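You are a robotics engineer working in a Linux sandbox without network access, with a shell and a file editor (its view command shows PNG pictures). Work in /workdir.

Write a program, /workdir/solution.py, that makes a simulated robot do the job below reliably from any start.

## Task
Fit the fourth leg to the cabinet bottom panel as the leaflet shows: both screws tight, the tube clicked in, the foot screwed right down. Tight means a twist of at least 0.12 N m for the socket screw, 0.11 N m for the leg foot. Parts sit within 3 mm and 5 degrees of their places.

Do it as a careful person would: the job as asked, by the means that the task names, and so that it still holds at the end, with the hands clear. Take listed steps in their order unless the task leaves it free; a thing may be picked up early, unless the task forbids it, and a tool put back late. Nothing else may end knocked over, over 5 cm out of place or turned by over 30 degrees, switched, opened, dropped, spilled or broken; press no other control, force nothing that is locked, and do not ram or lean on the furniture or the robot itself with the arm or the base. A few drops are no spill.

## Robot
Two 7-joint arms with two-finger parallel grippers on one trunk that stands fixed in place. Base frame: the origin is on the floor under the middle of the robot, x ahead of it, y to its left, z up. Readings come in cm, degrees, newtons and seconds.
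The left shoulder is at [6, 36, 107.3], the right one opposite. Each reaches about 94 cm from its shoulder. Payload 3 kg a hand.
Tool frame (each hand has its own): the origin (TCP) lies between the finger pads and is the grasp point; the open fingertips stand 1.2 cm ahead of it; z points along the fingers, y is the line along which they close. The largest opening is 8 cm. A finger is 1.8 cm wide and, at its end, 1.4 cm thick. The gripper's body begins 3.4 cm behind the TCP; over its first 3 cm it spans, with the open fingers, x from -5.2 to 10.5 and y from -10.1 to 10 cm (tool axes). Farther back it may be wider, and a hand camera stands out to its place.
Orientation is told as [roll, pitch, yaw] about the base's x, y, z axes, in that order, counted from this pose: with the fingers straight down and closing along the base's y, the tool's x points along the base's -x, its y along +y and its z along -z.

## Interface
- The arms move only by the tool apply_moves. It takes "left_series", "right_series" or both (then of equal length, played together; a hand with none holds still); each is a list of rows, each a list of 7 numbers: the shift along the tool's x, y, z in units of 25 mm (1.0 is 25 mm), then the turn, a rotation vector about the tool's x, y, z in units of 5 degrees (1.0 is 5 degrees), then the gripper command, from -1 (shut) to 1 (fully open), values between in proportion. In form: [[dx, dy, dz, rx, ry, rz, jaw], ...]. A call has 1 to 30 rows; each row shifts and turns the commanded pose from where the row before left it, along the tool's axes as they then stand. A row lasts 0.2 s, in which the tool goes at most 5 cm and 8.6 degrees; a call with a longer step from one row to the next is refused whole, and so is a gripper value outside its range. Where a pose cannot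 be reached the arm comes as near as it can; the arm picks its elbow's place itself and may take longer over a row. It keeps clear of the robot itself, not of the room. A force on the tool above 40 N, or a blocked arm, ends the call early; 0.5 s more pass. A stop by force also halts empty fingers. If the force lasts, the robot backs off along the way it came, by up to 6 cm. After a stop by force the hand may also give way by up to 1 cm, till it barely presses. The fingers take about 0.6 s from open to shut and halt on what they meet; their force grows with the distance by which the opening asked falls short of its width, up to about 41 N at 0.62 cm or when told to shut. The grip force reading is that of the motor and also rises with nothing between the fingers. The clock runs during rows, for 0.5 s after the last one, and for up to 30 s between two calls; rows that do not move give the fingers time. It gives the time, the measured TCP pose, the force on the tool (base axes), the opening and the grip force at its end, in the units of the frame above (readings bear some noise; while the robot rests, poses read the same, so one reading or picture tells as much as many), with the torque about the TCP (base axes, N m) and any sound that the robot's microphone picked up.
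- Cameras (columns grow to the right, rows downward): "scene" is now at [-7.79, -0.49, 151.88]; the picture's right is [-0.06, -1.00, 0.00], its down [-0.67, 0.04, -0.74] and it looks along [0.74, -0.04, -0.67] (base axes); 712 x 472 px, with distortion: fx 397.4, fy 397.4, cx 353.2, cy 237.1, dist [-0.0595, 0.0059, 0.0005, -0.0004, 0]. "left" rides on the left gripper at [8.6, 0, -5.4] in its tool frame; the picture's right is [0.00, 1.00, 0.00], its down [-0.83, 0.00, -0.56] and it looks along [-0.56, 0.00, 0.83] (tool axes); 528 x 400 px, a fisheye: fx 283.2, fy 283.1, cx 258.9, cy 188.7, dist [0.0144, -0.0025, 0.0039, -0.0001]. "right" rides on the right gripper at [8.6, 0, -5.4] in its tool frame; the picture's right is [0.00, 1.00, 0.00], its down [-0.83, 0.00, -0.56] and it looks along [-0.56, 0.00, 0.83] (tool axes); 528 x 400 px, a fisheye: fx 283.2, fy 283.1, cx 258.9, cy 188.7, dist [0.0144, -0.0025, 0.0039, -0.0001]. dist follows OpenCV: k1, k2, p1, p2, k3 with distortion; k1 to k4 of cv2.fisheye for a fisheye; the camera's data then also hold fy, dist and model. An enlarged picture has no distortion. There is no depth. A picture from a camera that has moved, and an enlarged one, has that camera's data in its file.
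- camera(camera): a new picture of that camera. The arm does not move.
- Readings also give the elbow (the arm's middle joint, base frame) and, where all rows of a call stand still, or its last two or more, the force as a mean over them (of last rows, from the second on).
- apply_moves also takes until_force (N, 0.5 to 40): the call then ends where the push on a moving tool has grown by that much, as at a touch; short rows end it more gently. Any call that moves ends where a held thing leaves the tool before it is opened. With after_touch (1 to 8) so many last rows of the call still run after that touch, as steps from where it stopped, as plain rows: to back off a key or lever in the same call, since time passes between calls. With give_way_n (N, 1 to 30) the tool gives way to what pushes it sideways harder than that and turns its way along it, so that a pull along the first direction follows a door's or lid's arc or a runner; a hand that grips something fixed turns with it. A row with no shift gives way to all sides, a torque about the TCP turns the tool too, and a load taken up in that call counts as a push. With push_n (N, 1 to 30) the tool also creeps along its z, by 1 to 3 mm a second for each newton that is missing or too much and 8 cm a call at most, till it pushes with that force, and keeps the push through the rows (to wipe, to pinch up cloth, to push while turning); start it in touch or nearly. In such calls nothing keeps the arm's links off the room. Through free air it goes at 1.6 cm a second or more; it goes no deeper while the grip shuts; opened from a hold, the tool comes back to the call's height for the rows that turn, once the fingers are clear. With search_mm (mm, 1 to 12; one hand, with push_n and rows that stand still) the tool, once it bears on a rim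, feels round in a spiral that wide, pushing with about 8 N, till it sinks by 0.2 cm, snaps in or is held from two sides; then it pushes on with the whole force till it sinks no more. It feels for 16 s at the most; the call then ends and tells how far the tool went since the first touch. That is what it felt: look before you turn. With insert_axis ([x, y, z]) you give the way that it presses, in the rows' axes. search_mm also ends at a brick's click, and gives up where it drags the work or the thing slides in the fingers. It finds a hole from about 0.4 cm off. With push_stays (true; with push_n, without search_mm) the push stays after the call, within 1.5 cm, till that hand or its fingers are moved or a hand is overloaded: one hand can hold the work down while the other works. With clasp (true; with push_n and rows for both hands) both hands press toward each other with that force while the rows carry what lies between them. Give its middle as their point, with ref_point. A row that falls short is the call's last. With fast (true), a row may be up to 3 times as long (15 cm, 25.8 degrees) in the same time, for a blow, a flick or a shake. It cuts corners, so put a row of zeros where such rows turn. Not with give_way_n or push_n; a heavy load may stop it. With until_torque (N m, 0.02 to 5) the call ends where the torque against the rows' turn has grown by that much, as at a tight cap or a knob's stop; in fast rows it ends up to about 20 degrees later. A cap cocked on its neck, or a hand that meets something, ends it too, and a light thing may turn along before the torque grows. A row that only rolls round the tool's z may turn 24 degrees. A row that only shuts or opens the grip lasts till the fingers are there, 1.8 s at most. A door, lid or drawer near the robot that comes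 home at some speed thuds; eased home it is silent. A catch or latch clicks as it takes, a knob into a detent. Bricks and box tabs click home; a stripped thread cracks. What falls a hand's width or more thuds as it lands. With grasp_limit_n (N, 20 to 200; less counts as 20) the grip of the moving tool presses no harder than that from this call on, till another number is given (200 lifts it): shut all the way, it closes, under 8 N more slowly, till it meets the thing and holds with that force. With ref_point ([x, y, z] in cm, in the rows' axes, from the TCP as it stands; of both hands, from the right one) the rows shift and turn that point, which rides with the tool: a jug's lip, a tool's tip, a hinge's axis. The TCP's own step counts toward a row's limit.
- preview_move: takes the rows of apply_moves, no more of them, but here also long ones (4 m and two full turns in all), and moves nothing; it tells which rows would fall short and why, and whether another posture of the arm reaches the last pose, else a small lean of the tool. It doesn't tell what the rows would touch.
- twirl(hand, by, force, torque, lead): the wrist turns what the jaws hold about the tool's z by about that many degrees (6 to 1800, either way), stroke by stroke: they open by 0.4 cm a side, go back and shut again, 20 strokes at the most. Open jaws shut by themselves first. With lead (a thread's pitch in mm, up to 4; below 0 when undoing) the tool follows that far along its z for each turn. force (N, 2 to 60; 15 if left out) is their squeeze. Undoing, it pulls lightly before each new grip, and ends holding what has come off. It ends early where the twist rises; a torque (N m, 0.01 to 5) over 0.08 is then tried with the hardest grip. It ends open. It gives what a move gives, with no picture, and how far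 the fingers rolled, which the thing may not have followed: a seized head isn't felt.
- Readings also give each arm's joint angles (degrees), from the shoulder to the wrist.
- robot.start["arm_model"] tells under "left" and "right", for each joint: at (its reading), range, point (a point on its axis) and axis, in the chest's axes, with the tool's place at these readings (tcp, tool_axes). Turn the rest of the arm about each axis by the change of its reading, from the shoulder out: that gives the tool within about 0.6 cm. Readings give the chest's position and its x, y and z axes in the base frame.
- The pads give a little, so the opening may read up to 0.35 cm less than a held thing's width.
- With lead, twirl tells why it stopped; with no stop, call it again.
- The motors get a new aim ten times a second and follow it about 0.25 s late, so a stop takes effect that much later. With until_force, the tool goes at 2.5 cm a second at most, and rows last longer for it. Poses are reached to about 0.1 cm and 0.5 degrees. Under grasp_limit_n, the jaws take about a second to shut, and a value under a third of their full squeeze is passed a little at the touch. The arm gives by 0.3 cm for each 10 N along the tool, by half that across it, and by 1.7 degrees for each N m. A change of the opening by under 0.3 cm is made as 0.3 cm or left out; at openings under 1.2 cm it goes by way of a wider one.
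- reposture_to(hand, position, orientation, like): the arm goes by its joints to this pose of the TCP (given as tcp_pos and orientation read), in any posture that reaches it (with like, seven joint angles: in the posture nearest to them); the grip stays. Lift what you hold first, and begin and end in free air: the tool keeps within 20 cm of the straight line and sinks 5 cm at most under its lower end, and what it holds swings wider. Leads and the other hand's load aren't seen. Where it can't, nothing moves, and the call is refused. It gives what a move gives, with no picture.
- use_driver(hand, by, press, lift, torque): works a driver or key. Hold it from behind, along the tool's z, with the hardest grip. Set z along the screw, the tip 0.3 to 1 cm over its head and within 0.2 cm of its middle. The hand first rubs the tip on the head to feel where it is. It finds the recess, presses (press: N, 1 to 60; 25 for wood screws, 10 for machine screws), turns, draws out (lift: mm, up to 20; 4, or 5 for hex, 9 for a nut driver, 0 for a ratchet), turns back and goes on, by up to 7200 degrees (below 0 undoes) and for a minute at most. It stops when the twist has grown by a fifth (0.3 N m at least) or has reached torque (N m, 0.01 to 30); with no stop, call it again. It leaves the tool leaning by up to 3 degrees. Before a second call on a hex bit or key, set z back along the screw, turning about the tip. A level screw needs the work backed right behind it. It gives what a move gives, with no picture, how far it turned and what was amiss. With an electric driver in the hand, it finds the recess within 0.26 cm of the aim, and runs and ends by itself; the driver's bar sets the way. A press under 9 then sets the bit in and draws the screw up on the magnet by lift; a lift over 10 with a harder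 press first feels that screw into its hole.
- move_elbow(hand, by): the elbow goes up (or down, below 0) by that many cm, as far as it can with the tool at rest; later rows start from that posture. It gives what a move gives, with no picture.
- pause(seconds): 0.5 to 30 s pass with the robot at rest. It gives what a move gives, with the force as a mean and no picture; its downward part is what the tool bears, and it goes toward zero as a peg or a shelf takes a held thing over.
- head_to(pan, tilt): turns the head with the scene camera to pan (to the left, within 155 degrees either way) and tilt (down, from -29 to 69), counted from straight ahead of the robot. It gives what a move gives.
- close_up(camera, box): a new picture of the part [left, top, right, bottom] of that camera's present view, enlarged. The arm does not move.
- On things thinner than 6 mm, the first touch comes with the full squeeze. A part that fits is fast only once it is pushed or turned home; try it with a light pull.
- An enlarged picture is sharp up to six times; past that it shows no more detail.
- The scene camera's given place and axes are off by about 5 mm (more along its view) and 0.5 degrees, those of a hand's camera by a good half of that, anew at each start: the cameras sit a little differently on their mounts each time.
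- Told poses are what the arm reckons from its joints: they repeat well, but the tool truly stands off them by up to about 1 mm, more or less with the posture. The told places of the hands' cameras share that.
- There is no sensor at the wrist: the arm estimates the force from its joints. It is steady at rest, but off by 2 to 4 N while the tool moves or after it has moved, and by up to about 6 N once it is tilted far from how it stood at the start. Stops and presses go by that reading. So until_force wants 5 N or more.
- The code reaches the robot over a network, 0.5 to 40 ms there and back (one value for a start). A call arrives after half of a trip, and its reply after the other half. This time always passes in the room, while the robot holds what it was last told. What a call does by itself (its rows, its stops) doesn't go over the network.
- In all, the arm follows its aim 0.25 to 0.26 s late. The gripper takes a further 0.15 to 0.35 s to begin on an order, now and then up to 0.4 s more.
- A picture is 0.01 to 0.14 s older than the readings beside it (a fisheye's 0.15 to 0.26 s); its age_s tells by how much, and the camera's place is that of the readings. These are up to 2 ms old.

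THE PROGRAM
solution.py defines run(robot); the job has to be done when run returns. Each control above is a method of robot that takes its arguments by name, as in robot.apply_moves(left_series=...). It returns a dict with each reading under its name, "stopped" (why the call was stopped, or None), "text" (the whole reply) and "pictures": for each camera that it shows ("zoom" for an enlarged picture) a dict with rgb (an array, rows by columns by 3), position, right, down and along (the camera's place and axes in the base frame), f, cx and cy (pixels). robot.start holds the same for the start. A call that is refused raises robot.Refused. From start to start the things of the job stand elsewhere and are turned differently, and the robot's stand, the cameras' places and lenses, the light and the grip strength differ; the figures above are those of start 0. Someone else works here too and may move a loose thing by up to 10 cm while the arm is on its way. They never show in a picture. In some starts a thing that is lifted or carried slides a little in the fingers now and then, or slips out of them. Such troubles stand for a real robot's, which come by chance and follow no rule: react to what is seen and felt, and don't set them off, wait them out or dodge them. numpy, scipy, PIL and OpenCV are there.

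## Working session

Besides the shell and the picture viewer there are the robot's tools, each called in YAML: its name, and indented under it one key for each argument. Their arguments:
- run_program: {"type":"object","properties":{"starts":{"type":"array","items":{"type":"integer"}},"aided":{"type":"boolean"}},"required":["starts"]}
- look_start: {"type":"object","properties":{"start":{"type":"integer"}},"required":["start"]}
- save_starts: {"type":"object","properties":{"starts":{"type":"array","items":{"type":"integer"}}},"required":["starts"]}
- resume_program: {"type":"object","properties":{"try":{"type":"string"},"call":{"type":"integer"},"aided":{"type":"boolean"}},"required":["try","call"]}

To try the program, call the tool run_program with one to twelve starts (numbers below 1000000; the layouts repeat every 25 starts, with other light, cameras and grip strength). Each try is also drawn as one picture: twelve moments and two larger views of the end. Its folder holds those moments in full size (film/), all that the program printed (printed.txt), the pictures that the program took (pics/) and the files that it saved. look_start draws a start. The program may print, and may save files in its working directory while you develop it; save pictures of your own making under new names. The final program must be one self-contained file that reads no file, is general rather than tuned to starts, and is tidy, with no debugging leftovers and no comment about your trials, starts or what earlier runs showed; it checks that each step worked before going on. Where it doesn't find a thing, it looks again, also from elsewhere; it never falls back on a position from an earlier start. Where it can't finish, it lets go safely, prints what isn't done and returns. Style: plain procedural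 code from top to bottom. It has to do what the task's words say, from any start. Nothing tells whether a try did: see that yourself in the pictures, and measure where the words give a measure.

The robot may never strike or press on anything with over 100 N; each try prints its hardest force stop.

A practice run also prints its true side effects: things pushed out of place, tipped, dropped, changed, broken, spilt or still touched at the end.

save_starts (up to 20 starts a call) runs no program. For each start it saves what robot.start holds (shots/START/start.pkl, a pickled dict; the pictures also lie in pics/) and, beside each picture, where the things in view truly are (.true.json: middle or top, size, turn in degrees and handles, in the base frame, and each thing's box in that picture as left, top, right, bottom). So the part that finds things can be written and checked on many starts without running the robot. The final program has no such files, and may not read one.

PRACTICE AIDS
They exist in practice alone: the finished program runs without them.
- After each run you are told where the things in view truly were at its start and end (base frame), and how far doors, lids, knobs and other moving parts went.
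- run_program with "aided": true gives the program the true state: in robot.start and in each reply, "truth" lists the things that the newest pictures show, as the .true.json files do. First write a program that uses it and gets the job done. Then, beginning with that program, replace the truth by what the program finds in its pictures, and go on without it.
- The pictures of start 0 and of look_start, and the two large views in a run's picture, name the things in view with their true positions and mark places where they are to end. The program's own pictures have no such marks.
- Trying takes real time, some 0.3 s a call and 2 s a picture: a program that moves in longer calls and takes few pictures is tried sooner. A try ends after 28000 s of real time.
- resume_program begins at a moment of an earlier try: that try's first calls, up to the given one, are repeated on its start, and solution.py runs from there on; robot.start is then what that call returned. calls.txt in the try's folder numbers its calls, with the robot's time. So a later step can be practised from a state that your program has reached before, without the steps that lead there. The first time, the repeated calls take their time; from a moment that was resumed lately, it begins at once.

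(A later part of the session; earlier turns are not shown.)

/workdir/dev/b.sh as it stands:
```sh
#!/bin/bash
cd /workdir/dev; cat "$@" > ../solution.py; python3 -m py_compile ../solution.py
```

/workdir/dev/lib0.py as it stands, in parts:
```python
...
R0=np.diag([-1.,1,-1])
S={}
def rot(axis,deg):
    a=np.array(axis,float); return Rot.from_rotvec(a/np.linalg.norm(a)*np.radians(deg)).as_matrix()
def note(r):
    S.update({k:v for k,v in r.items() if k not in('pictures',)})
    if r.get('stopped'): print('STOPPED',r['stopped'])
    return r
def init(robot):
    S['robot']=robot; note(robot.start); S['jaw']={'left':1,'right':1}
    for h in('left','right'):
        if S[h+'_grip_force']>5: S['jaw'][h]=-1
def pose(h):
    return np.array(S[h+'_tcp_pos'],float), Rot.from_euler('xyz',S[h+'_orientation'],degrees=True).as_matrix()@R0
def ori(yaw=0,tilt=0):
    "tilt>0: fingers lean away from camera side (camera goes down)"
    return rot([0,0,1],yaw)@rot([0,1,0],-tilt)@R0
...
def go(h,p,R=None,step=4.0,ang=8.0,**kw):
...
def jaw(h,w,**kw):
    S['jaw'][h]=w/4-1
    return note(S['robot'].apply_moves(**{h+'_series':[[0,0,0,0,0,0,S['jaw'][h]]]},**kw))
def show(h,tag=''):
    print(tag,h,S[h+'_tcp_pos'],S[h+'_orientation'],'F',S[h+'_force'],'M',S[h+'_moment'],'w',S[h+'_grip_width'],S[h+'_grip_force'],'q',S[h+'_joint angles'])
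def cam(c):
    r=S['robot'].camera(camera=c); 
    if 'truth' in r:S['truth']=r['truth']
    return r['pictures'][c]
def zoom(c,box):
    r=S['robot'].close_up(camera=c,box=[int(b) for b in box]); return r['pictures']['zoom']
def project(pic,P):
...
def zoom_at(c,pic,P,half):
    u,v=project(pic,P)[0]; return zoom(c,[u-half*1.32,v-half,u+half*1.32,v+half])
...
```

View /workdir/my/a.png

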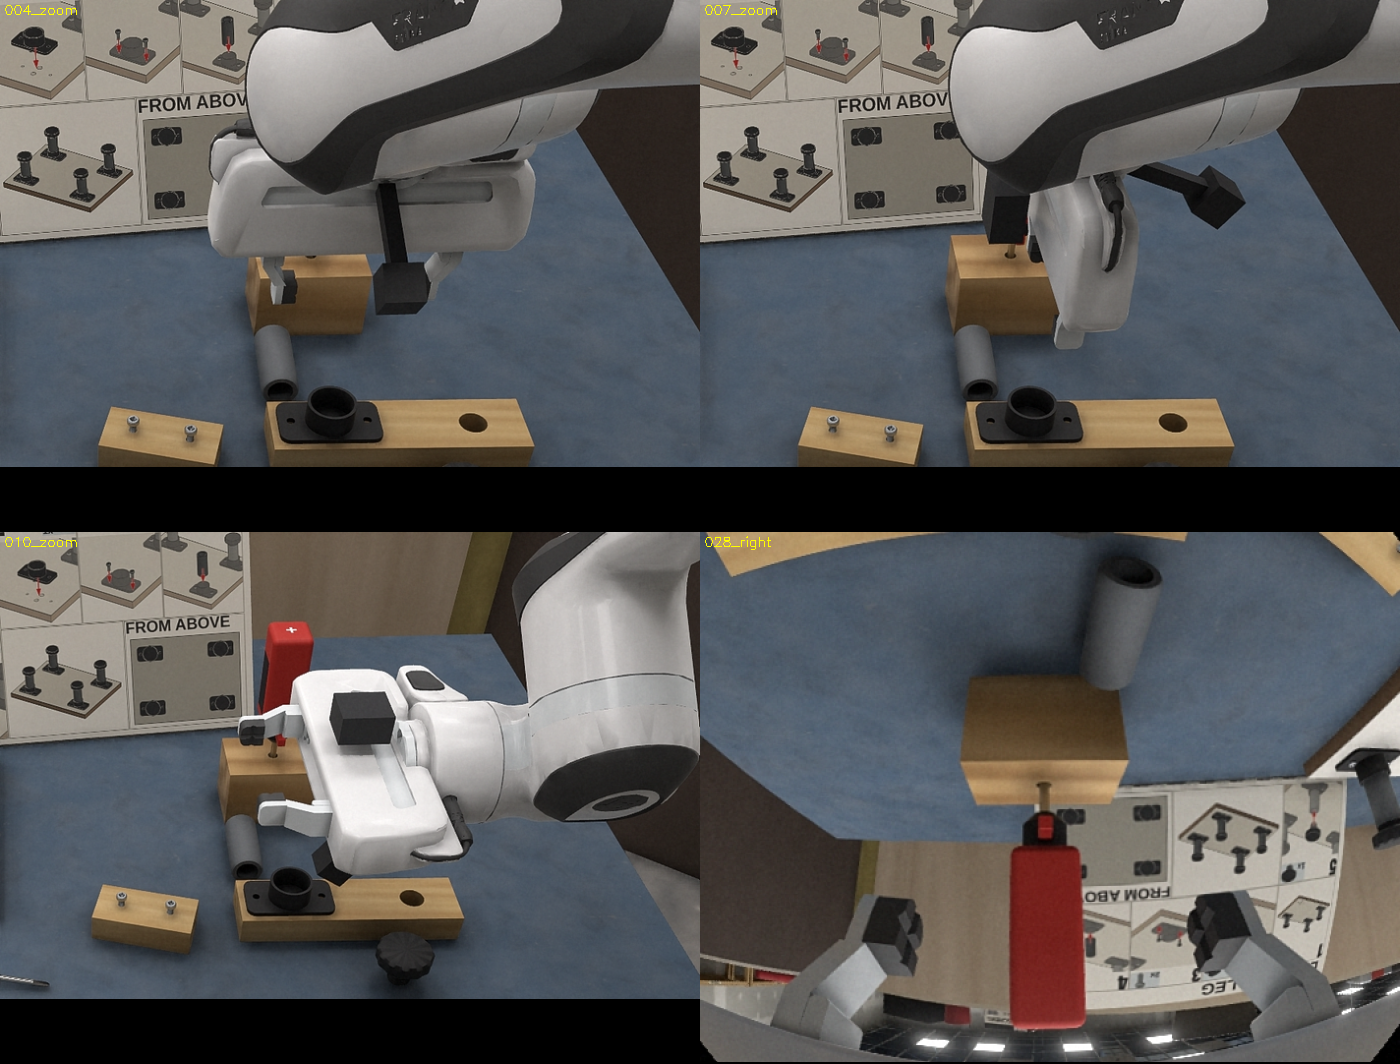

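View /workdir/my/b.png

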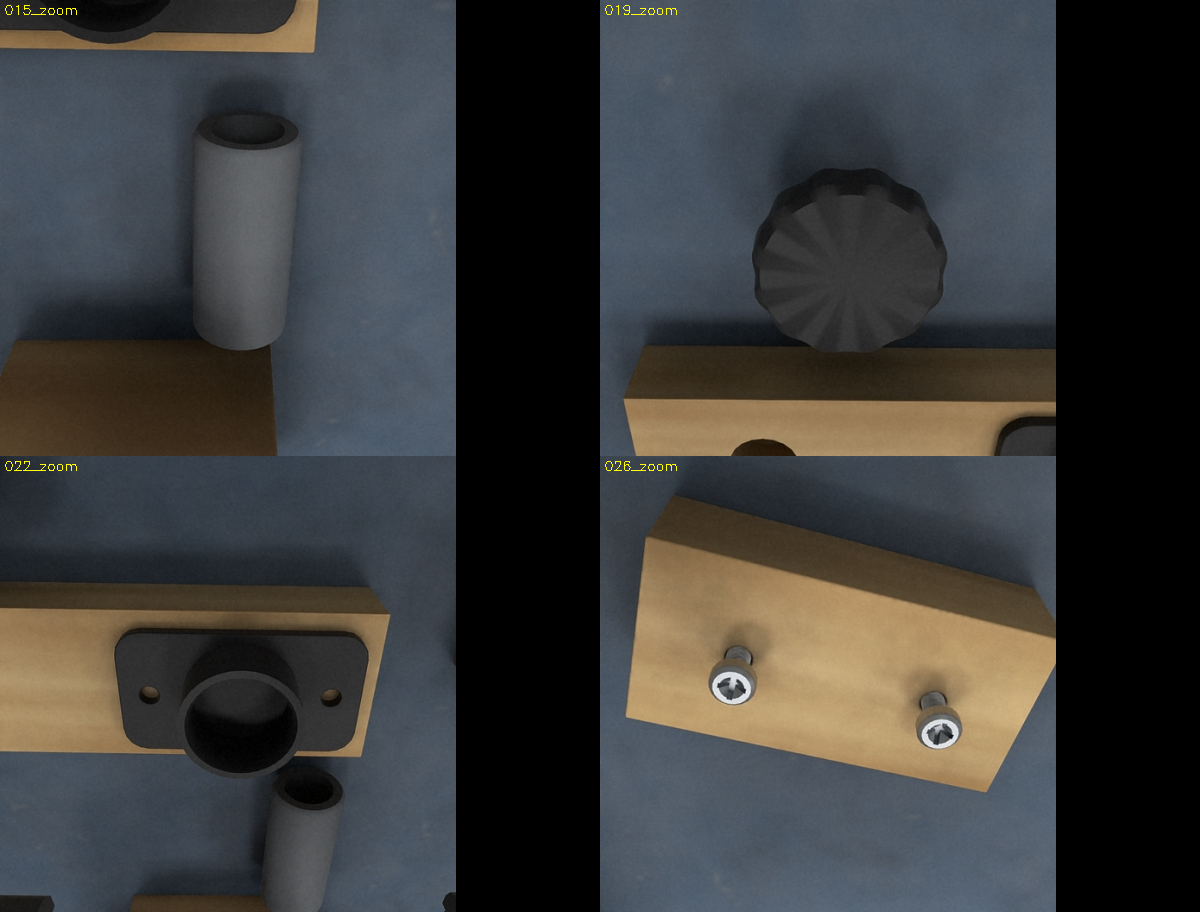

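```bash
cd /workdir/dev; cat > e2.py <<'E'
def run(robot):
    init(robot)
    go('left',[60,35,100],ori(0))
    # screw block
    c=np.array([69.5,-8.4,75.8]); R=ori(-105)
    go('right',c+[0,0,15],R); show('right')
    go('right',c,R); show('right')
    jaw('right',0); show('right')
    go('right',c+[-2,0,0],R,step=.4,until_force=10); show('right')
    jaw('right',8); go('right',pose('right')[0]+[0,0,15])
    # parts block
    c=np.array([70.2,-30.9,75.8]); R=ori(-91)
    go('right',c+[0,0,15],R); show('right')
    go('right',c+[0,2,0.6],R); show('right')
    jaw('right',0); show('right')
    go('right',c+[0,4,0.6],R,step=.4,until_force=10); show('right')
    jaw('right',8); go('right',pose('right')[0]+[0,0,15])
    go('right',[55,-40,100],ori(0))
    # panel by near-left leg
    go('left',[70,33,100],ori(0)); p=cam('left')
    go('left',[78,36,95],ori(0)); p=cam('left')
    zoom_at('left',p,[93,38,75.8],60)
    pickle.dump(p,open('p.pkl','wb'))
    c=np.array([84.5,25.4,0])+rot([0,0,1],92)@[12.5,10,0]+[0,0,85.3]; print(c)
    go('left',c+[0,0,8],ori(0)); p=cam('left')
    go('left',c,ori(0),until_force=8); show('left')
    jaw('left',0); show('left')
    go('left',c+[-2,0,0],ori(0),step=.4,until_force=20); show('left')
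    jaw('left',8); go('left',pose('left')[0]+[0,0,15])
    cam('scene')
E
./b.sh lib0.py e2.py
```

```text
(no output)
```

run_program:
  starts: [2]
  aided: true

```text
start 2: the program ran to its end; ended at 38 s after 27 calls; force stops 0; side effects: none; picture: runs/006_start2/film.png
truly, at the start (base frame, cm): cabinet bottom panel middle [84.5, 25.4, 80.1], turned 92.0 degrees; leg socket middle [70.3, -22.9, 77.8], turned -91.0 degrees; socket screw middle [70.2, -6.0, 77.2], turned 75.0 degrees; socket screw middle [68.9, -10.8, 77.2], turned 75.0 degrees; leg tube middle [79.9, -19.9, 75.7], turned -36.0 degrees; leg foot middle [61.9, -32.6, 76.0], turned -15.0 degrees; leg parts block middle [70.2, -28.9, 75.5], turned -91.0 degrees; electric cross screwdriver middle [89.4, -24.0, 89.9], turned -90.0 degrees; cross screwdriver middle [63.5, 11.4, 75.5], turned -99.0 degrees; way bar (green end pushed in: it drives in; red: o middle [88.9, -24.0, 84.8], slid to 0.5 (shut -0.5, open 0.5); screw block middle [69.5, -8.4, 75.5], turned -105.0 degrees; electric cross screwdriver shaft middle [89.5, -24.0, 79.5], turned to 0.0 degrees (shut 0.0, open 360.0); tool block middle [89.5, -24.0, 77.5], turned -90.0 degrees
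truly, at the end (base frame, cm): cabinet bottom panel middle [83.5, 26.1, 80.1], turned 93.0 degrees; leg socket middle [70.5, -20.8, 77.8], turned -91.0 degrees; socket screw middle [68.2, -6.2, 77.2], turned 75.0 degrees; socket screw middle [66.8, -11.0, 77.2], turned 75.0 degrees; leg tube middle [79.9, -19.9, 75.7], turned -36.0 degrees; leg foot middle [61.9, -32.6, 76.0], turned -15.0 degrees; leg parts block middle [70.4, -26.8, 75.5], turned -91.0 degrees; cross screwdriver middle [63.5, 11.4, 75.5], turned -99.0 degrees; electric cross screwdriver middle [89.4, -24.0, 89.9], turned -90.0 degrees; way bar (green end pushed in: it drives in; red: o middle [88.9, -24.0, 84.8], slid to 0.5 (shut -0.5, open 0.5); screw block middle [67.5, -8.6, 75.5], turned -105.0 degrees; electric cross screwdriver shaft middle [89.5, -24.0, 79.5], turned to 0.0 degrees (shut 0.0, open 360.0); tool block middle [89.5, -24.0, 77.5], turned -90.0 degrees
truly, parts that move: way bar (green end pushed in: it drives in; red: o slides from -5 (shut) to 5 (open) mm: 5 at the start, 5 to 5 on the way, 5 at the end; electric cross screwdriver shaft turns from 0 (shut) to 360 (open) degrees: 0 at the start, 0 to 0 on the way, 0 at the end
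 right [69.53, -8.63, 90.87] [0.0, 0.1, -105.0] F [-0.7, 1.1, -0.7] M [-0.11, 0.0, 0.03] w 8.0 0.2 q [42.2, 37.3, -22.8, 92.2, 17.0, 53.8, 118.5]
 right [69.47, -8.23, 75.77] [0.0, 0.1, -105.0] F [0.2, 0.4, -2.2] M [-0.05, 0.0, 0.01] w 8.0 0.0 q [42.7, 54.0, -22.4, 88.7, 27.2, 42.7, 113.4]
 right [69.48, -8.21, 75.78] [-0.1, 0.1, -105.0] F [-0.1, 0.9, -1.6] M [-0.1, 0.0, 0.0] w 4.99 26.8 q [42.7, 54.0, -22.4, 88.6, 27.2, 42.8, 113.5]
 right [67.52, -8.39, 75.82] [0.1, -0.3, -105.1] F [2.6, 0.6, 0.3] M [0.17, 0.23, 0.04] w 4.99 26.8 q [44.5, 51.3, -22.7, 94.0, 27.3, 40.3, 113.5]
 right [70.3, -30.82, 90.85] [0.3, 0.2, -90.8] F [0.8, 2.6, -1.2] M [-0.28, 0.16, 0.02] w 7.97 0.1 q [32.2, 31.2, -30.6, 104.9, 20.7, 49.1, 82.4]
 right [70.08, -29.03, 76.36] [-0.2, 0.1, -91.0] F [-0.1, 0.6, 0.3] M [0.0, 0.03, 0.1] w 7.97 0.0 q [27.9, 46.7, -22.7, 102.0, 28.0, 37.1, 79.9]
 right [70.05, -29.02, 76.36] [-0.4, 0.1, -91.0] F [-0.3, 2.5, -0.5] M [-0.16, 0.04, 0.01] w 5.98 26.5 q [27.9, 46.7, -22.7, 101.9, 27.9, 37.4, 80.0]
 right [70.26, -26.86, 76.38] [0.0, -0.3, -90.9] F [0.0, -0.2, 0.3] M [-0.22, 0.1, 0.08] w 5.98 27.1 q [29.7, 47.3, -22.8, 101.0, 27.4, 37.4, 82.3]
[74.06984802 37.54339037 85.3       ]
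 left [74.01, 37.53, 85.23] [0.0, 0.3, 0.0] F [-0.4, -1.7, 1.3] M [0.11, -0.21, 0.02] w 8.0 0.0 q [-1.0, 38.4, -0.4, 95.9, 0.4, 45.9, -1.5]
 left [74.06, 37.38, 85.3] [-0.1, 0.2, -0.1] F [-0.7, -3.4, 1.5] M [-0.19, -0.17, -0.14] w 5.08 27.2 q [-0.9, 38.4, -0.3, 95.8, 0.4, 46.0, -1.5]
 left [72.14, 37.6, 85.26] [0.1, 0.0, 0.1] F [3.3, -2.1, 0.2] M [0.18, -0.03, -0.03] w 4.74 24.8 q [-0.9, 35.4, -0.5, 101.3, 0.3, 43.3, -1.5]
```

```bash
cd /workdir/dev; cat >> lib0.py <<'E'
def chain(h,q):
    m=S['arm_model'][h]; R=np.eye(3); t=np.array([0,0,107.3]); pts=[];axs=[]
    for a,p,d in zip(np.array(m['axis']),np.array(m['point']),np.radians(np.array(q)-m['at'])):
        pts.append(R@p+t); axs.append(R@a)
        Q=cv2.Rodrigues(a/np.linalg.norm(a)*d)[0]; t=t+R@(p-Q@p); R=R@Q
    return R@m['tcp']+t, R@np.array(m['tool_axes']).T, np.array(pts), np.array(axs)
def ik(h,p,R,q):
    lo,hi=np.array(S['arm_model'][h]['range']).T; q=np.array(q,float)
    for i in range(60):
        pp,RR,pts,axs=chain(h,q)
        e=np.r_[p-pp,20*cv2.Rodrigues(R@RR.T)[0].ravel()]
        if np.linalg.norm(e)<.05: return q
        J=np.vstack([np.cross(axs,pp-pts).T,20*axs.T])
        d=np.degrees(J.T@np.linalg.solve(J@J.T+1*np.eye(6),e)); d*=min(1,15/np.abs(d).max())
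        q=np.clip(q+d,lo+2,hi-2); q[3]=max(q[3],27)
    return None
CAMP=np.array([8.6,0,-5.4]); CAMR=np.array([[0,1,0],[-.827,0,-.562],[-.562,0,.827]]).T
def look_pose(eye,target,right):
    a=np.array(target,float)-eye; a/=np.linalg.norm(a); r=np.array(right,float); r-=a*(a@r); r/=np.linalg.norm(r)
    R=np.c_[r,np.cross(a,r),a]@CAMR.T; u,_,v=np.linalg.svd(R); R=u@v
    return np.array(eye)-R@CAMP,R
def eul(R): return [float(x) for x in Rot.from_matrix(R@R0).as_euler('xyz',degrees=True)]
def repost(h,p,R,like=None):
    kw={} if like is None else {'like':[float(x) for x in like]}
    return note(S['robot'].reposture_to(hand=h,position=[float(x) for x in p],orientation=eul(R),**kw))
def keep(name,*a): pickle.dump(a,open(name+'.pkl','wb'))
E
cat > e3.py <<'E'
def run(robot):
    init(robot)
    go('left',[55,35,104],ori(0))
    go('right',[55,-12,100],ori(0))
    p,R=look_pose([55,22,106],[55,-12,106],[1,0,0])
    q=ik('left',p,R,S['left_joint angles']); print(p,eul(R),q)
    repost('left',p,R,q); show('left')
    pic=cam('left'); z=zoom_at('left',pic,[55,-12,110],130); keep('side',z,pose('right'))
    jaw('right',3)
    go('right',[55,-12,100],ori(90))
    pic=cam('left'); z=zoom_at('left',pic,[55,-12,110],130); keep('back',z,pose('right'))
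    go('right',[55,-12,100],ori(0)); go('right',[55,-12,100],ori(-90))
    pic=cam('left'); z=zoom_at('left',pic,[55,-12,110],130); keep('front',z,pose('right'))
    z=zoom_at('left',pic,[55,-12,102],45); keep('finger',z,pose('right'))
    go('right',[55,-12,100],ori(0))
    z=zoom_at('left',pic,[55,-12,102],45); keep('finger2',z,pose('right'))
    go('right',[40,-60,104],ori(0)); repost('left',[35,60,104],ori(0))
    sc=cam('scene'); keep('scene',sc,zoom('scene',[130,110,590,330]))
E
./b.sh lib0.py e3.py
```

```text
(no output)
```

run_program:
  starts: [2]

```text
start 2: the program ran to its end; ended at 26 s after 20 calls; force stops 0; side effects: none; picture: runs/007_start2/film.png
truly, at the start (base frame, cm): cabinet bottom panel middle [84.5, 25.4, 80.1], turned 92.0 degrees; leg socket middle [70.3, -22.9, 77.8], turned -91.0 degrees; socket screw middle [70.2, -6.0, 77.2], turned 75.0 degrees; socket screw middle [68.9, -10.8, 77.2], turned 75.0 degrees; leg tube middle [79.9, -19.9, 75.7], turned -36.0 degrees; leg foot middle [61.9, -32.6, 76.0], turned -15.0 degrees; leg parts block middle [70.2, -28.9, 75.5], turned -91.0 degrees; electric cross screwdriver middle [89.4, -24.0, 89.9], turned -90.0 degrees; cross screwdriver middle [63.5, 11.4, 75.5], turned -99.0 degrees; way bar (green end pushed in: it drives in; red: o middle [88.9, -24.0, 84.8], slid to 0.5 (shut -0.5, open 0.5); screw block middle [69.5, -8.4, 75.5], turned -105.0 degrees; electric cross screwdriver shaft middle [89.5, -24.0, 79.5], turned to 0.0 degrees (shut 0.0, open 360.0); tool block middle [89.5, -24.0, 77.5], turned -90.0 degrees
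truly, at the end (base frame, cm): cabinet bottom panel middle [84.5, 25.4, 80.1], turned 92.0 degrees; leg socket middle [70.3, -22.9, 77.8], turned -91.0 degrees; socket screw middle [70.2, -6.0, 77.2], turned 75.0 degrees; socket screw middle [68.9, -10.8, 77.2], turned 75.0 degrees; leg tube middle [79.9, -19.9, 75.7], turned -36.0 degrees; leg foot middle [61.9, -32.6, 76.0], turned -15.0 degrees
truly, parts that move: way bar (green end pushed in: it drives in; red: o slides from -5 (shut) to 5 (open) mm: 5 at the start, 5 to 5 on the way, 5 at the end; electric cross screwdriver shaft turns from 0 (shut) to 360 (open) degrees: 0 at the start, 0 to 0 on the way, 0 at the end
[ 55.          12.69994438 110.07786286] [0.0, -55.80135638753948, -90.0] [  29.54842048   -5.35803022  -17.63050345  129.40347059   64.03040903
   61.86432856 -114.13666918]
 left [54.99, 12.7, 110.06] [-0.2, -55.9, -90.1] F [-1.6, -1.2, 0.7] M [-0.34, 0.0, 0.05] w 8.0 0.0 q [23.0, -5.1, -11.3, 129.3, 64.5, 62.7, -114.5]
```

```bash
cd /workdir; ls runs/007_start2; cat > dev/ortho.py <<'E'
import sys; sys.path.insert(0,'/workdir/dev')
from lib0 import *
def ortho(pic,o,a,b,ra,rb,s,grid=1):
    A,B=np.meshgrid(np.arange(ra[0],ra[1],1/s),np.arange(rb[0],rb[1],1/s))
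    P=np.array(o)+A[...,None]*np.array(a)+B[...,None]*np.array(b)
    uv=project(pic,P.reshape(-1,3)).reshape(*A.shape,2).astype(np.float32)
    im=cv2.remap(pic['rgb'][:,:,::-1].copy(),uv[...,0],uv[...,1],cv2.INTER_LINEAR)
    if grid:
        ov=im.copy()
        for x in range(int(np.ceil(ra[0]/grid))*grid,int(ra[1]),grid):
            X=int((x-ra[0])*s); cv2.line(ov,(X,0),(X,im.shape[0]),(0,255,255) if x%(5*grid)==0 else (0,160,0),1)
            if x%(5*grid)==0: cv2.putText(im,str(x),(X+2,12),0,.45,(0,0,255),1);cv2.putText(ov,str(x),(X+2,12),0,.45,(0,0,255),1)
        for y in range(int(np.ceil(rb[0]/grid))*grid,int(rb[1]),grid):
            Y=int((y-rb[0])*s); cv2.line(ov,(0,Y),(im.shape[1],Y),(0,255,255) if y%(5*grid)==0 else (0,160,0),1)
            if y%(5*grid)==0: cv2.putText(im,str(y),(2,Y-2),0,.45,(0,0,255),1);cv2.putText(ov,str(y),(2,Y-2),0,.45,(0,0,255),1)
        im=cv2.addWeighted(im,.65,ov,.35,0)
    return im
def load(run,n): return pickle.load(open(f'/workdir/runs/{run}/{n}.pkl','rb'))
E
python3 -c "
import sys; sys.path.insert(0,'dev')
from ortho import *
r='007_start2'; ims=[]
z,(p,R)=load(r,'side'); ims.append(ortho(z,p,R[:,0],R[:,2],(-12,13),(-24,3),20))
z,(p,R)=load(r,'back'); ims.append(ortho(z,p,R[:,1],R[:,2],(-12,13),(-24,3),20))
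z,(p,R)=load(r,'front'); ims.append(ortho(z,p,R[:,1],R[:,2],(-12,13),(-24,3),20))
a=np.hstack(ims); ims=[]
z,(p,R)=load(r,'finger'); ims.append(ortho(z,p,R[:,1],R[:,2],(-6,6.5),(-5,2),60))
z,(p,R)=load(r,'finger2'); ims.append(ortho(z,p,R[:,0],R[:,2],(-6,6.5),(-5,2),60))
cv2.imwrite('my/a.png',np.vstack([a,np.hstack(ims)]))
sc,z=load(r,'scene')
cv2.imwrite('my/b.png',ortho(sc,[0,0,74],[0,-1,0],[-1,0,0],(-80,70),(-130,-45),6,5))
"
```

```text
back.pkl
calls.txt
film
film.png
finger.pkl
finger2.pkl
front.pkl
pics
printed.txt
scene.pkl
side.pkl
solution.py
```

View /workdir/my/a.png

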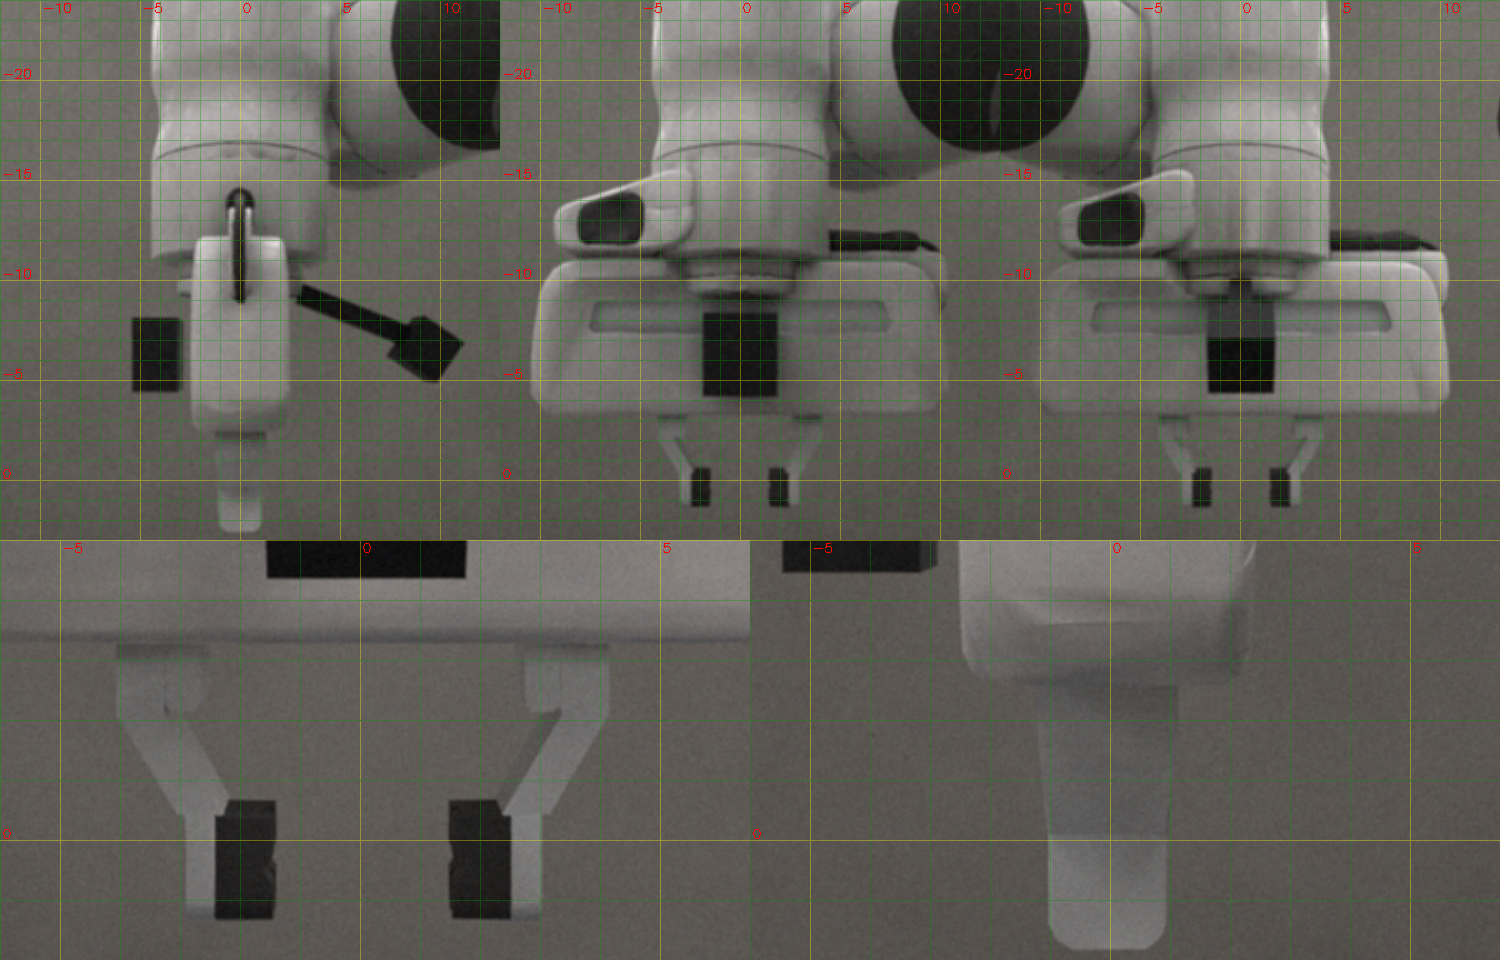

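View /workdir/my/b.png

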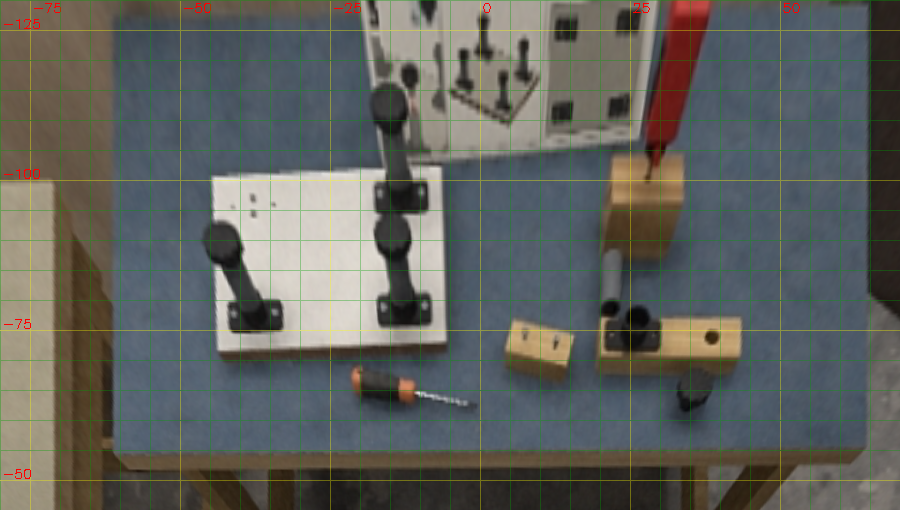

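```bash
cd /workdir/dev; cat > t1.py <<'E'
from ortho import *
d=pickle.load(open('/workdir/shots/2/start.pkl','rb')); S.update(d)
np.set_printoptions(precision=0,suppress=True)
for y in(-24,-14,-4):
  az=np.degrees(np.arctan2(y+36,83.4))
  for a in (0,az/2,az):
    for tau in (80,90):
      out=[]
      for yaw,t,z in((180,-tau,87.7),(180,-tau,96),(0,tau,91),(0,tau,99)):
        q=ik('right',np.array([89.4,y,z]),ori(yaw+a,t),[10,30,0,70,0,150,-170 if yaw else 0])
        out.append(None if q is None else q[[1,3,4,5,6]])
      print(y,round(a),tau,*out)
E
python3 t1.py
```

```text
-24 0 80 None None None None
-24 0 90 None None None None
-24 4 80 None None None None
-24 4 90 None None None None
-24 8 80 None None None None
-24 8 90 None None None None
-14 0 80 None [  87.   78.    4.  -24. -105.] [ 90.  72.  24. -24.  52.] [ 79.  79.   8. -24.  60.]
-14 0 90 None None None [ 95.  75.  30. -25.  59.]
-14 7 80 None None None None
-14 7 90 None None None None
-14 15 80 None None None None
-14 15 90 None None None None
-4 0 80 None [ 90.  66. -18. -10. -77.] None [ 86.  68.  -7. -10.  87.]
-4 0 90 None None None None
-4 10 80 None [  83.   63.   13.  -22. -130.] [ 90.  52.  31. -22.  29.] [ 76.  64.  15. -23.  37.]
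-4 10 90 None None None [ 89.  53.  39. -26.  29.]
-4 21 80 [  91.   35.    2.  -26. -172.] [  72.   58.   -1.  -30. -171.] [ 81.  48.  -0. -29.  -5.] [ 68.  61.   1. -29.  -5.]
-4 21 90 None None None None
```

```bash
cd /workdir/dev; cat > t1.py <<'E'
from ortho import *
d=pickle.load(open('/workdir/shots/2/start.pkl','rb')); S.update(d)
np.set_printoptions(precision=0,suppress=True,linewidth=200)
for y in(-24,-14,-4):
  az=np.degrees(np.arctan2(y+36,83.4))
  for a in (0,az,-20):
    for tau in (70,80,90):
      out=[]
      for yaw,t,z in((180,-tau,87.7),(180,-tau,96),(0,tau,91),(0,tau,99)):
        for q0 in ([10,50,0,60,0,0],[40,70,-60,60,60,0],[-20,70,60,60,-60,0]):
          q=ik('right',np.array([89.4,y,z]),ori(yaw+a,t),q0+[(-170 if yaw else 0)])
          if q is not None: break
        out.append(None if q is None else q)
      print(y,round(a),tau,*out)
E
python3 t1.py
```

```text
-24 0 70 [  25.   69.  -23.   77.   15.  -31. -167.] [  27.   58.  -24.   85.   11.  -27. -166.] [ 24.  64. -20.  80.  15. -30.   9.] [ 26.  54. -22.  86.  12. -25.  10.]
-24 0 80 None None None None
-24 0 90 None None None None
-24 8 70 None [  10.   55.   -4.   85.   -2.  -30. -175.] None [  8.  51.  -0.  86.  -0. -28.   0.]
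-24 8 80 None None None None
-24 8 90 None None None None
-24 -20 70 [  53.   91.  -66.   76.   44.   -4. -139.] [  54.   78.  -64.   83.   32.   -5. -139.] [ 53.  87. -65.  78.  46.  -4.  35.] [ 54.  75. -64.  84.  35.  -4.  36.]
-24 -20 80 None [  56.   95.  -76.   79.   53.   -6. -142.] None [ 57.  91. -75.  80.  56.  -6.  32.]
-24 -20 90 None None None None
-14 0 70 [  42.   78.  -40.   69.   29.  -21. -160.] [  43.   67.  -40.   78.   21.  -18. -157.] [ 41.  73. -37.  72.  29. -20.  16.] [ 43.  63. -39.  79.  23. -17.  18.]
-14 0 80 [  41.   88.  -44.   58.   47.  -27. -170.] [  44.   74.  -42.   72.   35.  -27. -165.] [ 40.  81. -38.  63.  42. -29.   7.] [ 43.  69. -39.  73.  34. -27.  11.]
-14 0 90 None None None None
-14 15 70 [  16.   70.   -3.   69.   -1.  -29. -176.] [  16.   58.   -3.   78.   -2.  -26. -176.] [ 15.  65.   0.  73.   0. -28.  -0.] [ 15.  55.   0.  80.   0. -24.  -0.]
-14 15 80 None None None None
-14 15 90 None None None None
-14 -20 70 [  58.   96.  -74.   70.   29.    7. -117.] [  60.   86.  -73.   75.   29.    8. -126.] [ 59.  95. -77.  71.  41.   9.  52.] [ 60.  83. -74.  76.  32.   9.  50.]
-14 -20 80 None None None None
-14 -20 90 None None None None
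-4 0 70 [  52.   94.  -65.   56.   38.   -4. -141.] [  53.   79.  -57.   65.   26.   -5. -143.] [ 53.  88. -61.  59.  38.  -4.  34.] [ 54.  76. -56.  67.  27.  -4.  33.]
-4 0 80 None [  56.   95.  -75.   60.   51.   -7. -145.] None [ 56.  90. -71.  61.  51.  -7.  29.]
-4 0 90 None None None None
-4 21 70 [  22.   78.   -3.   54.   -2.  -22. -176.] [  22.   65.   -3.   65.   -3.  -20. -175.] [ 21.  72.  -0.  59.  -0. -21.   0.] [ 21.  61.  -0.  67.  -0. -19.   0.]
-4 21 80 [  22.   91.   -4.   35.    1.  -26. -176.] [  23.   72.   -4.   58.   -1.  -30. -176.] [ 21.  81.   1.  48.  -0. -29.  -1.] [ 21.  68.   1.  61.   0. -29.  -1.]
-4 21 90 None None None None
-4 -20 70 [  54.   96.  -77.   51.   14.   22. -101.] [  59.   90.  -78.   58.   23.   22. -113.] [ 57.  97. -82.  54.  28.  23.  69.] [ 59.  88. -79.  59.  26.  23.  62.]
-4 -20 80 None None None None
-4 -20 90 None None None None
```

```bash
cd /workdir/dev; cat > e4.py <<'E'
def run(robot):
    init(robot)
    go('left',[55,35,104],ori(0))
    D=np.array([89.5,-24,0]); R=ori(0,62)
    go('right',[74,-24,102],ori(0,45)); show('right')
    go('right',D+[-8,0,94],R); show('right')
    p=cam('right'); keep('d0',p,zoom_at('right',p,D+[0,0,88],150))
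    go('right',D+[-.8,0,89.2],R,step=1,until_force=6); show('right')
    jaw('right',0); show('right')
    g=pose('right'); print(cam('right').keys())
    go('right',g[0]+[0,0,9],R,step=1.5); show('right')
    go('right',[62,-5,100],ori(70,62)); show('right')
    Rr=pose('right')[1]; c=pose('right')[0]+rot([0,0,1],70)@[.8,0,0]
    for nm,az in(('d1',70),('d2',130)):
        eye=c+rot([0,0,1],az)@[24,0,2]
        p,Rl=look_pose(eye,c+[0,0,-3],rot([0,0,1],az)@[0,-1,0])
        q=ik('left',p,Rl,[29,-5,-17,129,64,61,-114]); print(q)
        repost('left',p,Rl,q); show('left')
        pic=cam('left'); keep(nm,zoom_at('left',pic,c+[0,0,-3],150),zoom_at('left',pic,c+[0,0,-13],40),c,az)
    go('left',pose('left')[0]+[0,8,10])
    repost('left',c+[0,0,14],ori(-110)); show('left')
    pic=cam('left')
    go('left',c+[0,0,5.2],ori(-110),step=1,until_force=6); show('left')
    jaw('left',0); show('left'); show('right')
    sc=cam('scene'); zoom_at('scene',sc,c,70)
    jaw('right',8); show('left')
    go('right',pose('right')[0]+rot([0,0,1],70)@[-12,0,0]); show('right')
    pic=cam('left'); keep('d3',pic,zoom_at('left',pic,c+[0,0,-14],50),pose('left'))
    for t in S['truth']: print(t)
E
./b.sh lib0.py e4.py
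```

```text
(no output)
```

run_program:
  starts: [2]
  aided: true

```text
start 2: the program crashed; ended at 4 s after 5 calls; force stops 0; side effects: none; picture: runs/008_start2/film.png
truly, at the start (base frame, cm): cabinet bottom panel middle [84.5, 25.4, 80.1], turned 92.0 degrees; leg socket middle [70.3, -22.9, 77.8], turned -91.0 degrees; socket screw middle [70.2, -6.0, 77.2], turned 75.0 degrees; socket screw middle [68.9, -10.8, 77.2], turned 75.0 degrees; leg tube middle [79.9, -19.9, 75.7], turned -36.0 degrees; leg foot middle [61.9, -32.6, 76.0], turned -15.0 degrees; leg parts block middle [70.2, -28.9, 75.5], turned -91.0 degrees; electric cross screwdriver middle [89.4, -24.0, 89.9], turned -90.0 degrees; cross screwdriver middle [63.5, 11.4, 75.5], turned -99.0 degrees; way bar (green end pushed in: it drives in; red: o middle [88.9, -24.0, 84.8], slid to 0.5 (shut -0.5, open 0.5); screw block middle [69.5, -8.4, 75.5], turned -105.0 degrees; electric cross screwdriver shaft middle [89.5, -24.0, 79.5], turned to 0.0 degrees (shut 0.0, open 360.0); tool block middle [89.5, -24.0, 77.5], turned -90.0 degrees
truly, at the end (base frame, cm): cabinet bottom panel middle [84.5, 25.4, 80.1], turned 92.0 degrees; leg socket middle [70.3, -22.9, 77.8], turned -91.0 degrees; socket screw middle [70.2, -6.0, 77.2], turned 75.0 degrees; socket screw middle [68.9, -10.8, 77.2], turned 75.0 degrees; leg tube middle [79.9, -19.9, 75.7], turned -36.0 degrees; leg foot middle [61.9, -32.6, 76.0], turned -15.0 degrees; electric cross screwdriver middle [89.4, -24.0, 89.9], turned -90.0 degrees; way bar (green end pushed in: it drives in; red: o middle [88.9, -24.0, 84.8], slid to 0.5 (shut -0.5, open 0.5); electric cross screwdriver shaft middle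 [89.5, -24.0, 79.5], turned to 0.0 degrees (shut 0.0, open 360.0); tool block middle [89.5, -24.0, 77.5], turned -90.0 degrees; leg parts block middle [70.2, -28.9, 75.5], turned -91.0 degrees; screw block middle [69.5, -8.4, 75.5], turned -105.0 degrees; cross screwdriver middle [63.5, 11.4, 75.5], turned -99.0 degrees; leaflet middle [112.5, -3.0, 87.3], turned -85.0 degrees
truly, parts that move: way bar (green end pushed in: it drives in; red: o slides from -5 (shut) to 5 (open) mm: 5 at the start, 5 to 5 on the way, 5 at the end; electric cross screwdriver shaft turns from 0 (shut) to 360 (open) degrees: 0 at the start, 0 to 0 on the way, 0 at the end
 right [73.99, -24.03, 102.15] [-0.2, -44.9, 0.2] F [0.0, -0.1, -2.1] M [0.01, -0.17, 0.37] w 8.0 0.2 q [26.3, 18.5, -22.0, 119.3, -41.3, -1.6, 49.8]
 right [81.41, -24.0, 93.94] [0.4, -61.9, -0.3] F [-1.7, 0.4, -0.4] M [0.03, -0.19, 0.27] w 8.0 0.0 q [48.5, 57.1, -54.4, 105.2, -22.4, -31.2, 62.6]
Traceback (most recent call last):
  File "solution.py", line 98, in run
    p=cam('right'); keep('d0',p,zoom_at('right',p,D+[0,0,88],150))
                                ~~~~~~~^^^^^^^^^^^^^^^^^^^^^^^^^^
  File "solution.py", line 63, in zoom_at
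    u,v=project(pic,P)[0]; return zoom(c,[u-half*1.32,v-half,u+half*1.32,v+half])
                                  ~~~~^^^^^^^^^^^^^^^^^^^^^^^^^^^^^^^^^^^^^^^^^^^
  File "solution.py", line 48, in zoom
    r=S['robot'].close_up(camera=c,box=[int(b) for b in box]); return r['pictures']['zoom']
Refused: -6 is not a number from 0 to 400
```

```bash
cd /workdir/dev; python3 - <<'E'
s=open('lib0.py').read()
s=s.replace("r=S['robot'].close_up(camera=c,box=[int(b) for b in box])","W,H=(712,472) if c=='scene' else (528,400); r=S['robot'].close_up(camera=c,box=[int(b) for b in np.clip(box,0,[W,H,W,H])])")
open('lib0.py','w').write(s)
E
./b.sh lib0.py e4.py
```

```text
(no output)
```

run_program:
  starts: [2]
  aided: true

```text
start 2: the program ran to its end; ended at 33 s after 29 calls; force stops 0; side effects: lg rack power is still touched; picture: runs/009_start2/film.png
truly, at the start (base frame, cm): cabinet bottom panel middle [84.5, 25.4, 80.1], turned 92.0 degrees; leg socket middle [70.3, -22.9, 77.8], turned -91.0 degrees; socket screw middle [70.2, -6.0, 77.2], turned 75.0 degrees; socket screw middle [68.9, -10.8, 77.2], turned 75.0 degrees; leg tube middle [79.9, -19.9, 75.7], turned -36.0 degrees; leg foot middle [61.9, -32.6, 76.0], turned -15.0 degrees; leg parts block middle [70.2, -28.9, 75.5], turned -91.0 degrees; electric cross screwdriver middle [89.4, -24.0, 89.9], turned -90.0 degrees; cross screwdriver middle [63.5, 11.4, 75.5], turned -99.0 degrees; way bar (green end pushed in: it drives in; red: o middle [88.9, -24.0, 84.8], slid to 0.5 (shut -0.5, open 0.5); screw block middle [69.5, -8.4, 75.5], turned -105.0 degrees; electric cross screwdriver shaft middle [89.5, -24.0, 79.5], turned to 0.0 degrees (shut 0.0, open 360.0);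 tool block middle [89.5, -24.0, 77.5], turned -90.0 degrees
truly, at the end (base frame, cm): cabinet bottom panel middle [84.5, 25.4, 80.1], turned 92.0 degrees; leg socket middle [70.3, -22.9, 77.8], turned -91.0 degrees; socket screw middle [70.2, -6.0, 77.2], turned 75.0 degrees; socket screw middle [68.9, -10.8, 77.2], turned 75.0 degrees; leg tube middle [79.9, -19.9, 75.7], turned -36.0 degrees; leg foot middle [61.9, -32.6, 76.0], turned -15.0 degrees; electric cross screwdriver middle [62.2, -4.6, 100.3], turned -20.0 degrees; way bar (green end pushed in: it drives in; red: o middle [62.0, -5.0, 95.2], slid to 0.5 (shut -0.5, open 0.5); electric cross screwdriver shaft middle [62.1, -4.6, 89.9], turned to -0.0 degrees (shut 0.0, open 360.0); screw block middle [69.5, -8.4, 75.5], turned -105.0 degrees; leg parts block middle [70.2, -28.9, 75.5], turned -91.0 degrees; cross screwdriver middle [63.5, 11.4, 75.5], turned -99.0 degrees; tool block middle [89.5, -23.9, 77.5], turned -90.0 degrees
truly, parts that move: way bar (green end pushed in: it drives in; red: o slides from -5 (shut) to 5 (open) mm: 5 at the start, 5 to 5 on the way, 5 at the end; electric cross screwdriver shaft turns from 0 (shut) to 360 (open) degrees: 0 at the start, 0 to 0 on the way, -0 at the end
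.4, -73.1]
 left [62.11, -4.38, 105.03] [-0.5, 0.0, -109.9] F [-1.5, -0.2, 1.2] M [-0.1, 0.07, -0.06] w 4.19 26.8 q [32.2, 27.0, 4.4, 83.9, -2.0, 69.6, -73.0]
 right [61.98, -5.15, 99.89] [0.1, -61.7, 69.9] F [3.2, 0.3, -4.8] M [0.15, 0.2, 0.08] w 4.19 27.1 q [-21.9, 41.3, 37.5, 104.6, -108.0, -33.2, 51.6]
 left [62.16, -4.39, 104.9] [-0.5, 0.0, -109.9] F [0.4, -1.6, 1.1] M [-0.09, 0.05, 0.06] w 4.19 27.2 q [32.2, 27.1, 4.4, 83.9, -2.0, 69.5, -73.1]
 right [57.8, -16.34, 99.92] [-1.1, -62.0, 70.9] F [-0.7, 1.9, -3.0] M [0.22, -0.05, -0.03] w 8.0 0.1 q [-49.9, 43.1, 54.5, 116.2, -124.0, -32.4, 52.9]
{'name': 'cabinet bottom panel', 'centre': [84.5, 25.4, 80.1], 'size': [37.0, 28.0, 12.2], 'yaw': 92.0, 'tilt': 0, 'foot_top_z': [74.0, 86.2]}
{'name': 'leg socket', 'centre': [70.3, -22.9, 77.8], 'size': [8.8, 4.8, 3.5], 'yaw': -91.0, 'tilt': 0, 'foot_top_z': [76.1, 79.6]}
{'name': 'socket screw', 'centre': [70.2, -6.0, 77.2], 'size': [1.1, 1.1, 2.1], 'yaw': 75.0, 'tilt': 0, 'foot_top_z': [76.2, 78.3]}
{'name': 'socket screw', 'centre': [68.9, -10.8, 77.2], 'size': [1.1, 1.1, 2.1], 'yaw': 75.0, 'tilt': 0, 'foot_top_z': [76.2, 78.3]}
{'name': 'leg tube', 'centre': [79.9, -19.9, 75.7], 'size': [3.4, 3.4, 7.5], 'yaw': -36.0, 'tilt': 90, 'foot_top_z': [74.0, 77.4]}
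{'name': 'leg foot', 'centre': [61.9, -32.6, 76.0], 'size': [5.2, 5.2, 4.1], 'yaw': -15.0, 'tilt': 0, 'foot_top_z': [74.0, 78.1]}
{'name': 'electric cross screwdriver', 'centre': [62.2, -4.5, 100.3], 'size': [4.2, 4.2, 13.4], 'yaw': -20.0, 'tilt': 0, 'foot_top_z': [93.5, 107.0]}
{'name': 'way bar (green end pushed in: it drives in; red: o', 'centre': [62.0, -5.0, 95.2], 'moves': 'slides', 'axis': [-0.34, -0.94, 0.0], 'now': 0.5, 'shut_open': [-0.5, 0.5]}
{'name': 'electric cross screwdriver shaft', 'centre': [62.2, -4.5, 89.9], 'moves': 'turns', 'axis': [0.0, 0.0, 1.0], 'pivot': [62.1, -4.5, 85.0], 'now': -0.0, 'shut_open': [0.0, 360.0]}
{'name': 'screw block', 'centre': [69.5, -8.4, 75.5], 'size': [10.0, 5.0, 3.0], 'yaw': -105.0, 'tilt': 0, 'foot_top_z': [74.0, 77.0]}
{'name': 'leg parts block', 'centre': [70.2, -28.9, 75.5], 'size': [22.0, 6.0, 3.0], 'yaw': -91.0, 'tilt': 0, 'foot_top_z': [74.0, 77.0]}
{'name': 'cross screwdriver', 'centre': [63.5, 11.4, 75.5], 'size': [20.4, 3.4, 3.1], 'yaw': -99.0, 'tilt': 0, 'foot_top_z': [74.0, 77.1], 'handles': [[64.4, 17.0, 75.5]]}
{'name': 'tool block', 'centre': [89.5, -23.9, 77.5], 'size': [10.5, 7.0, 7.0], 'yaw': -90.0, 'tilt': 0, 'foot_top_z': [74.0, 81.0]}
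```

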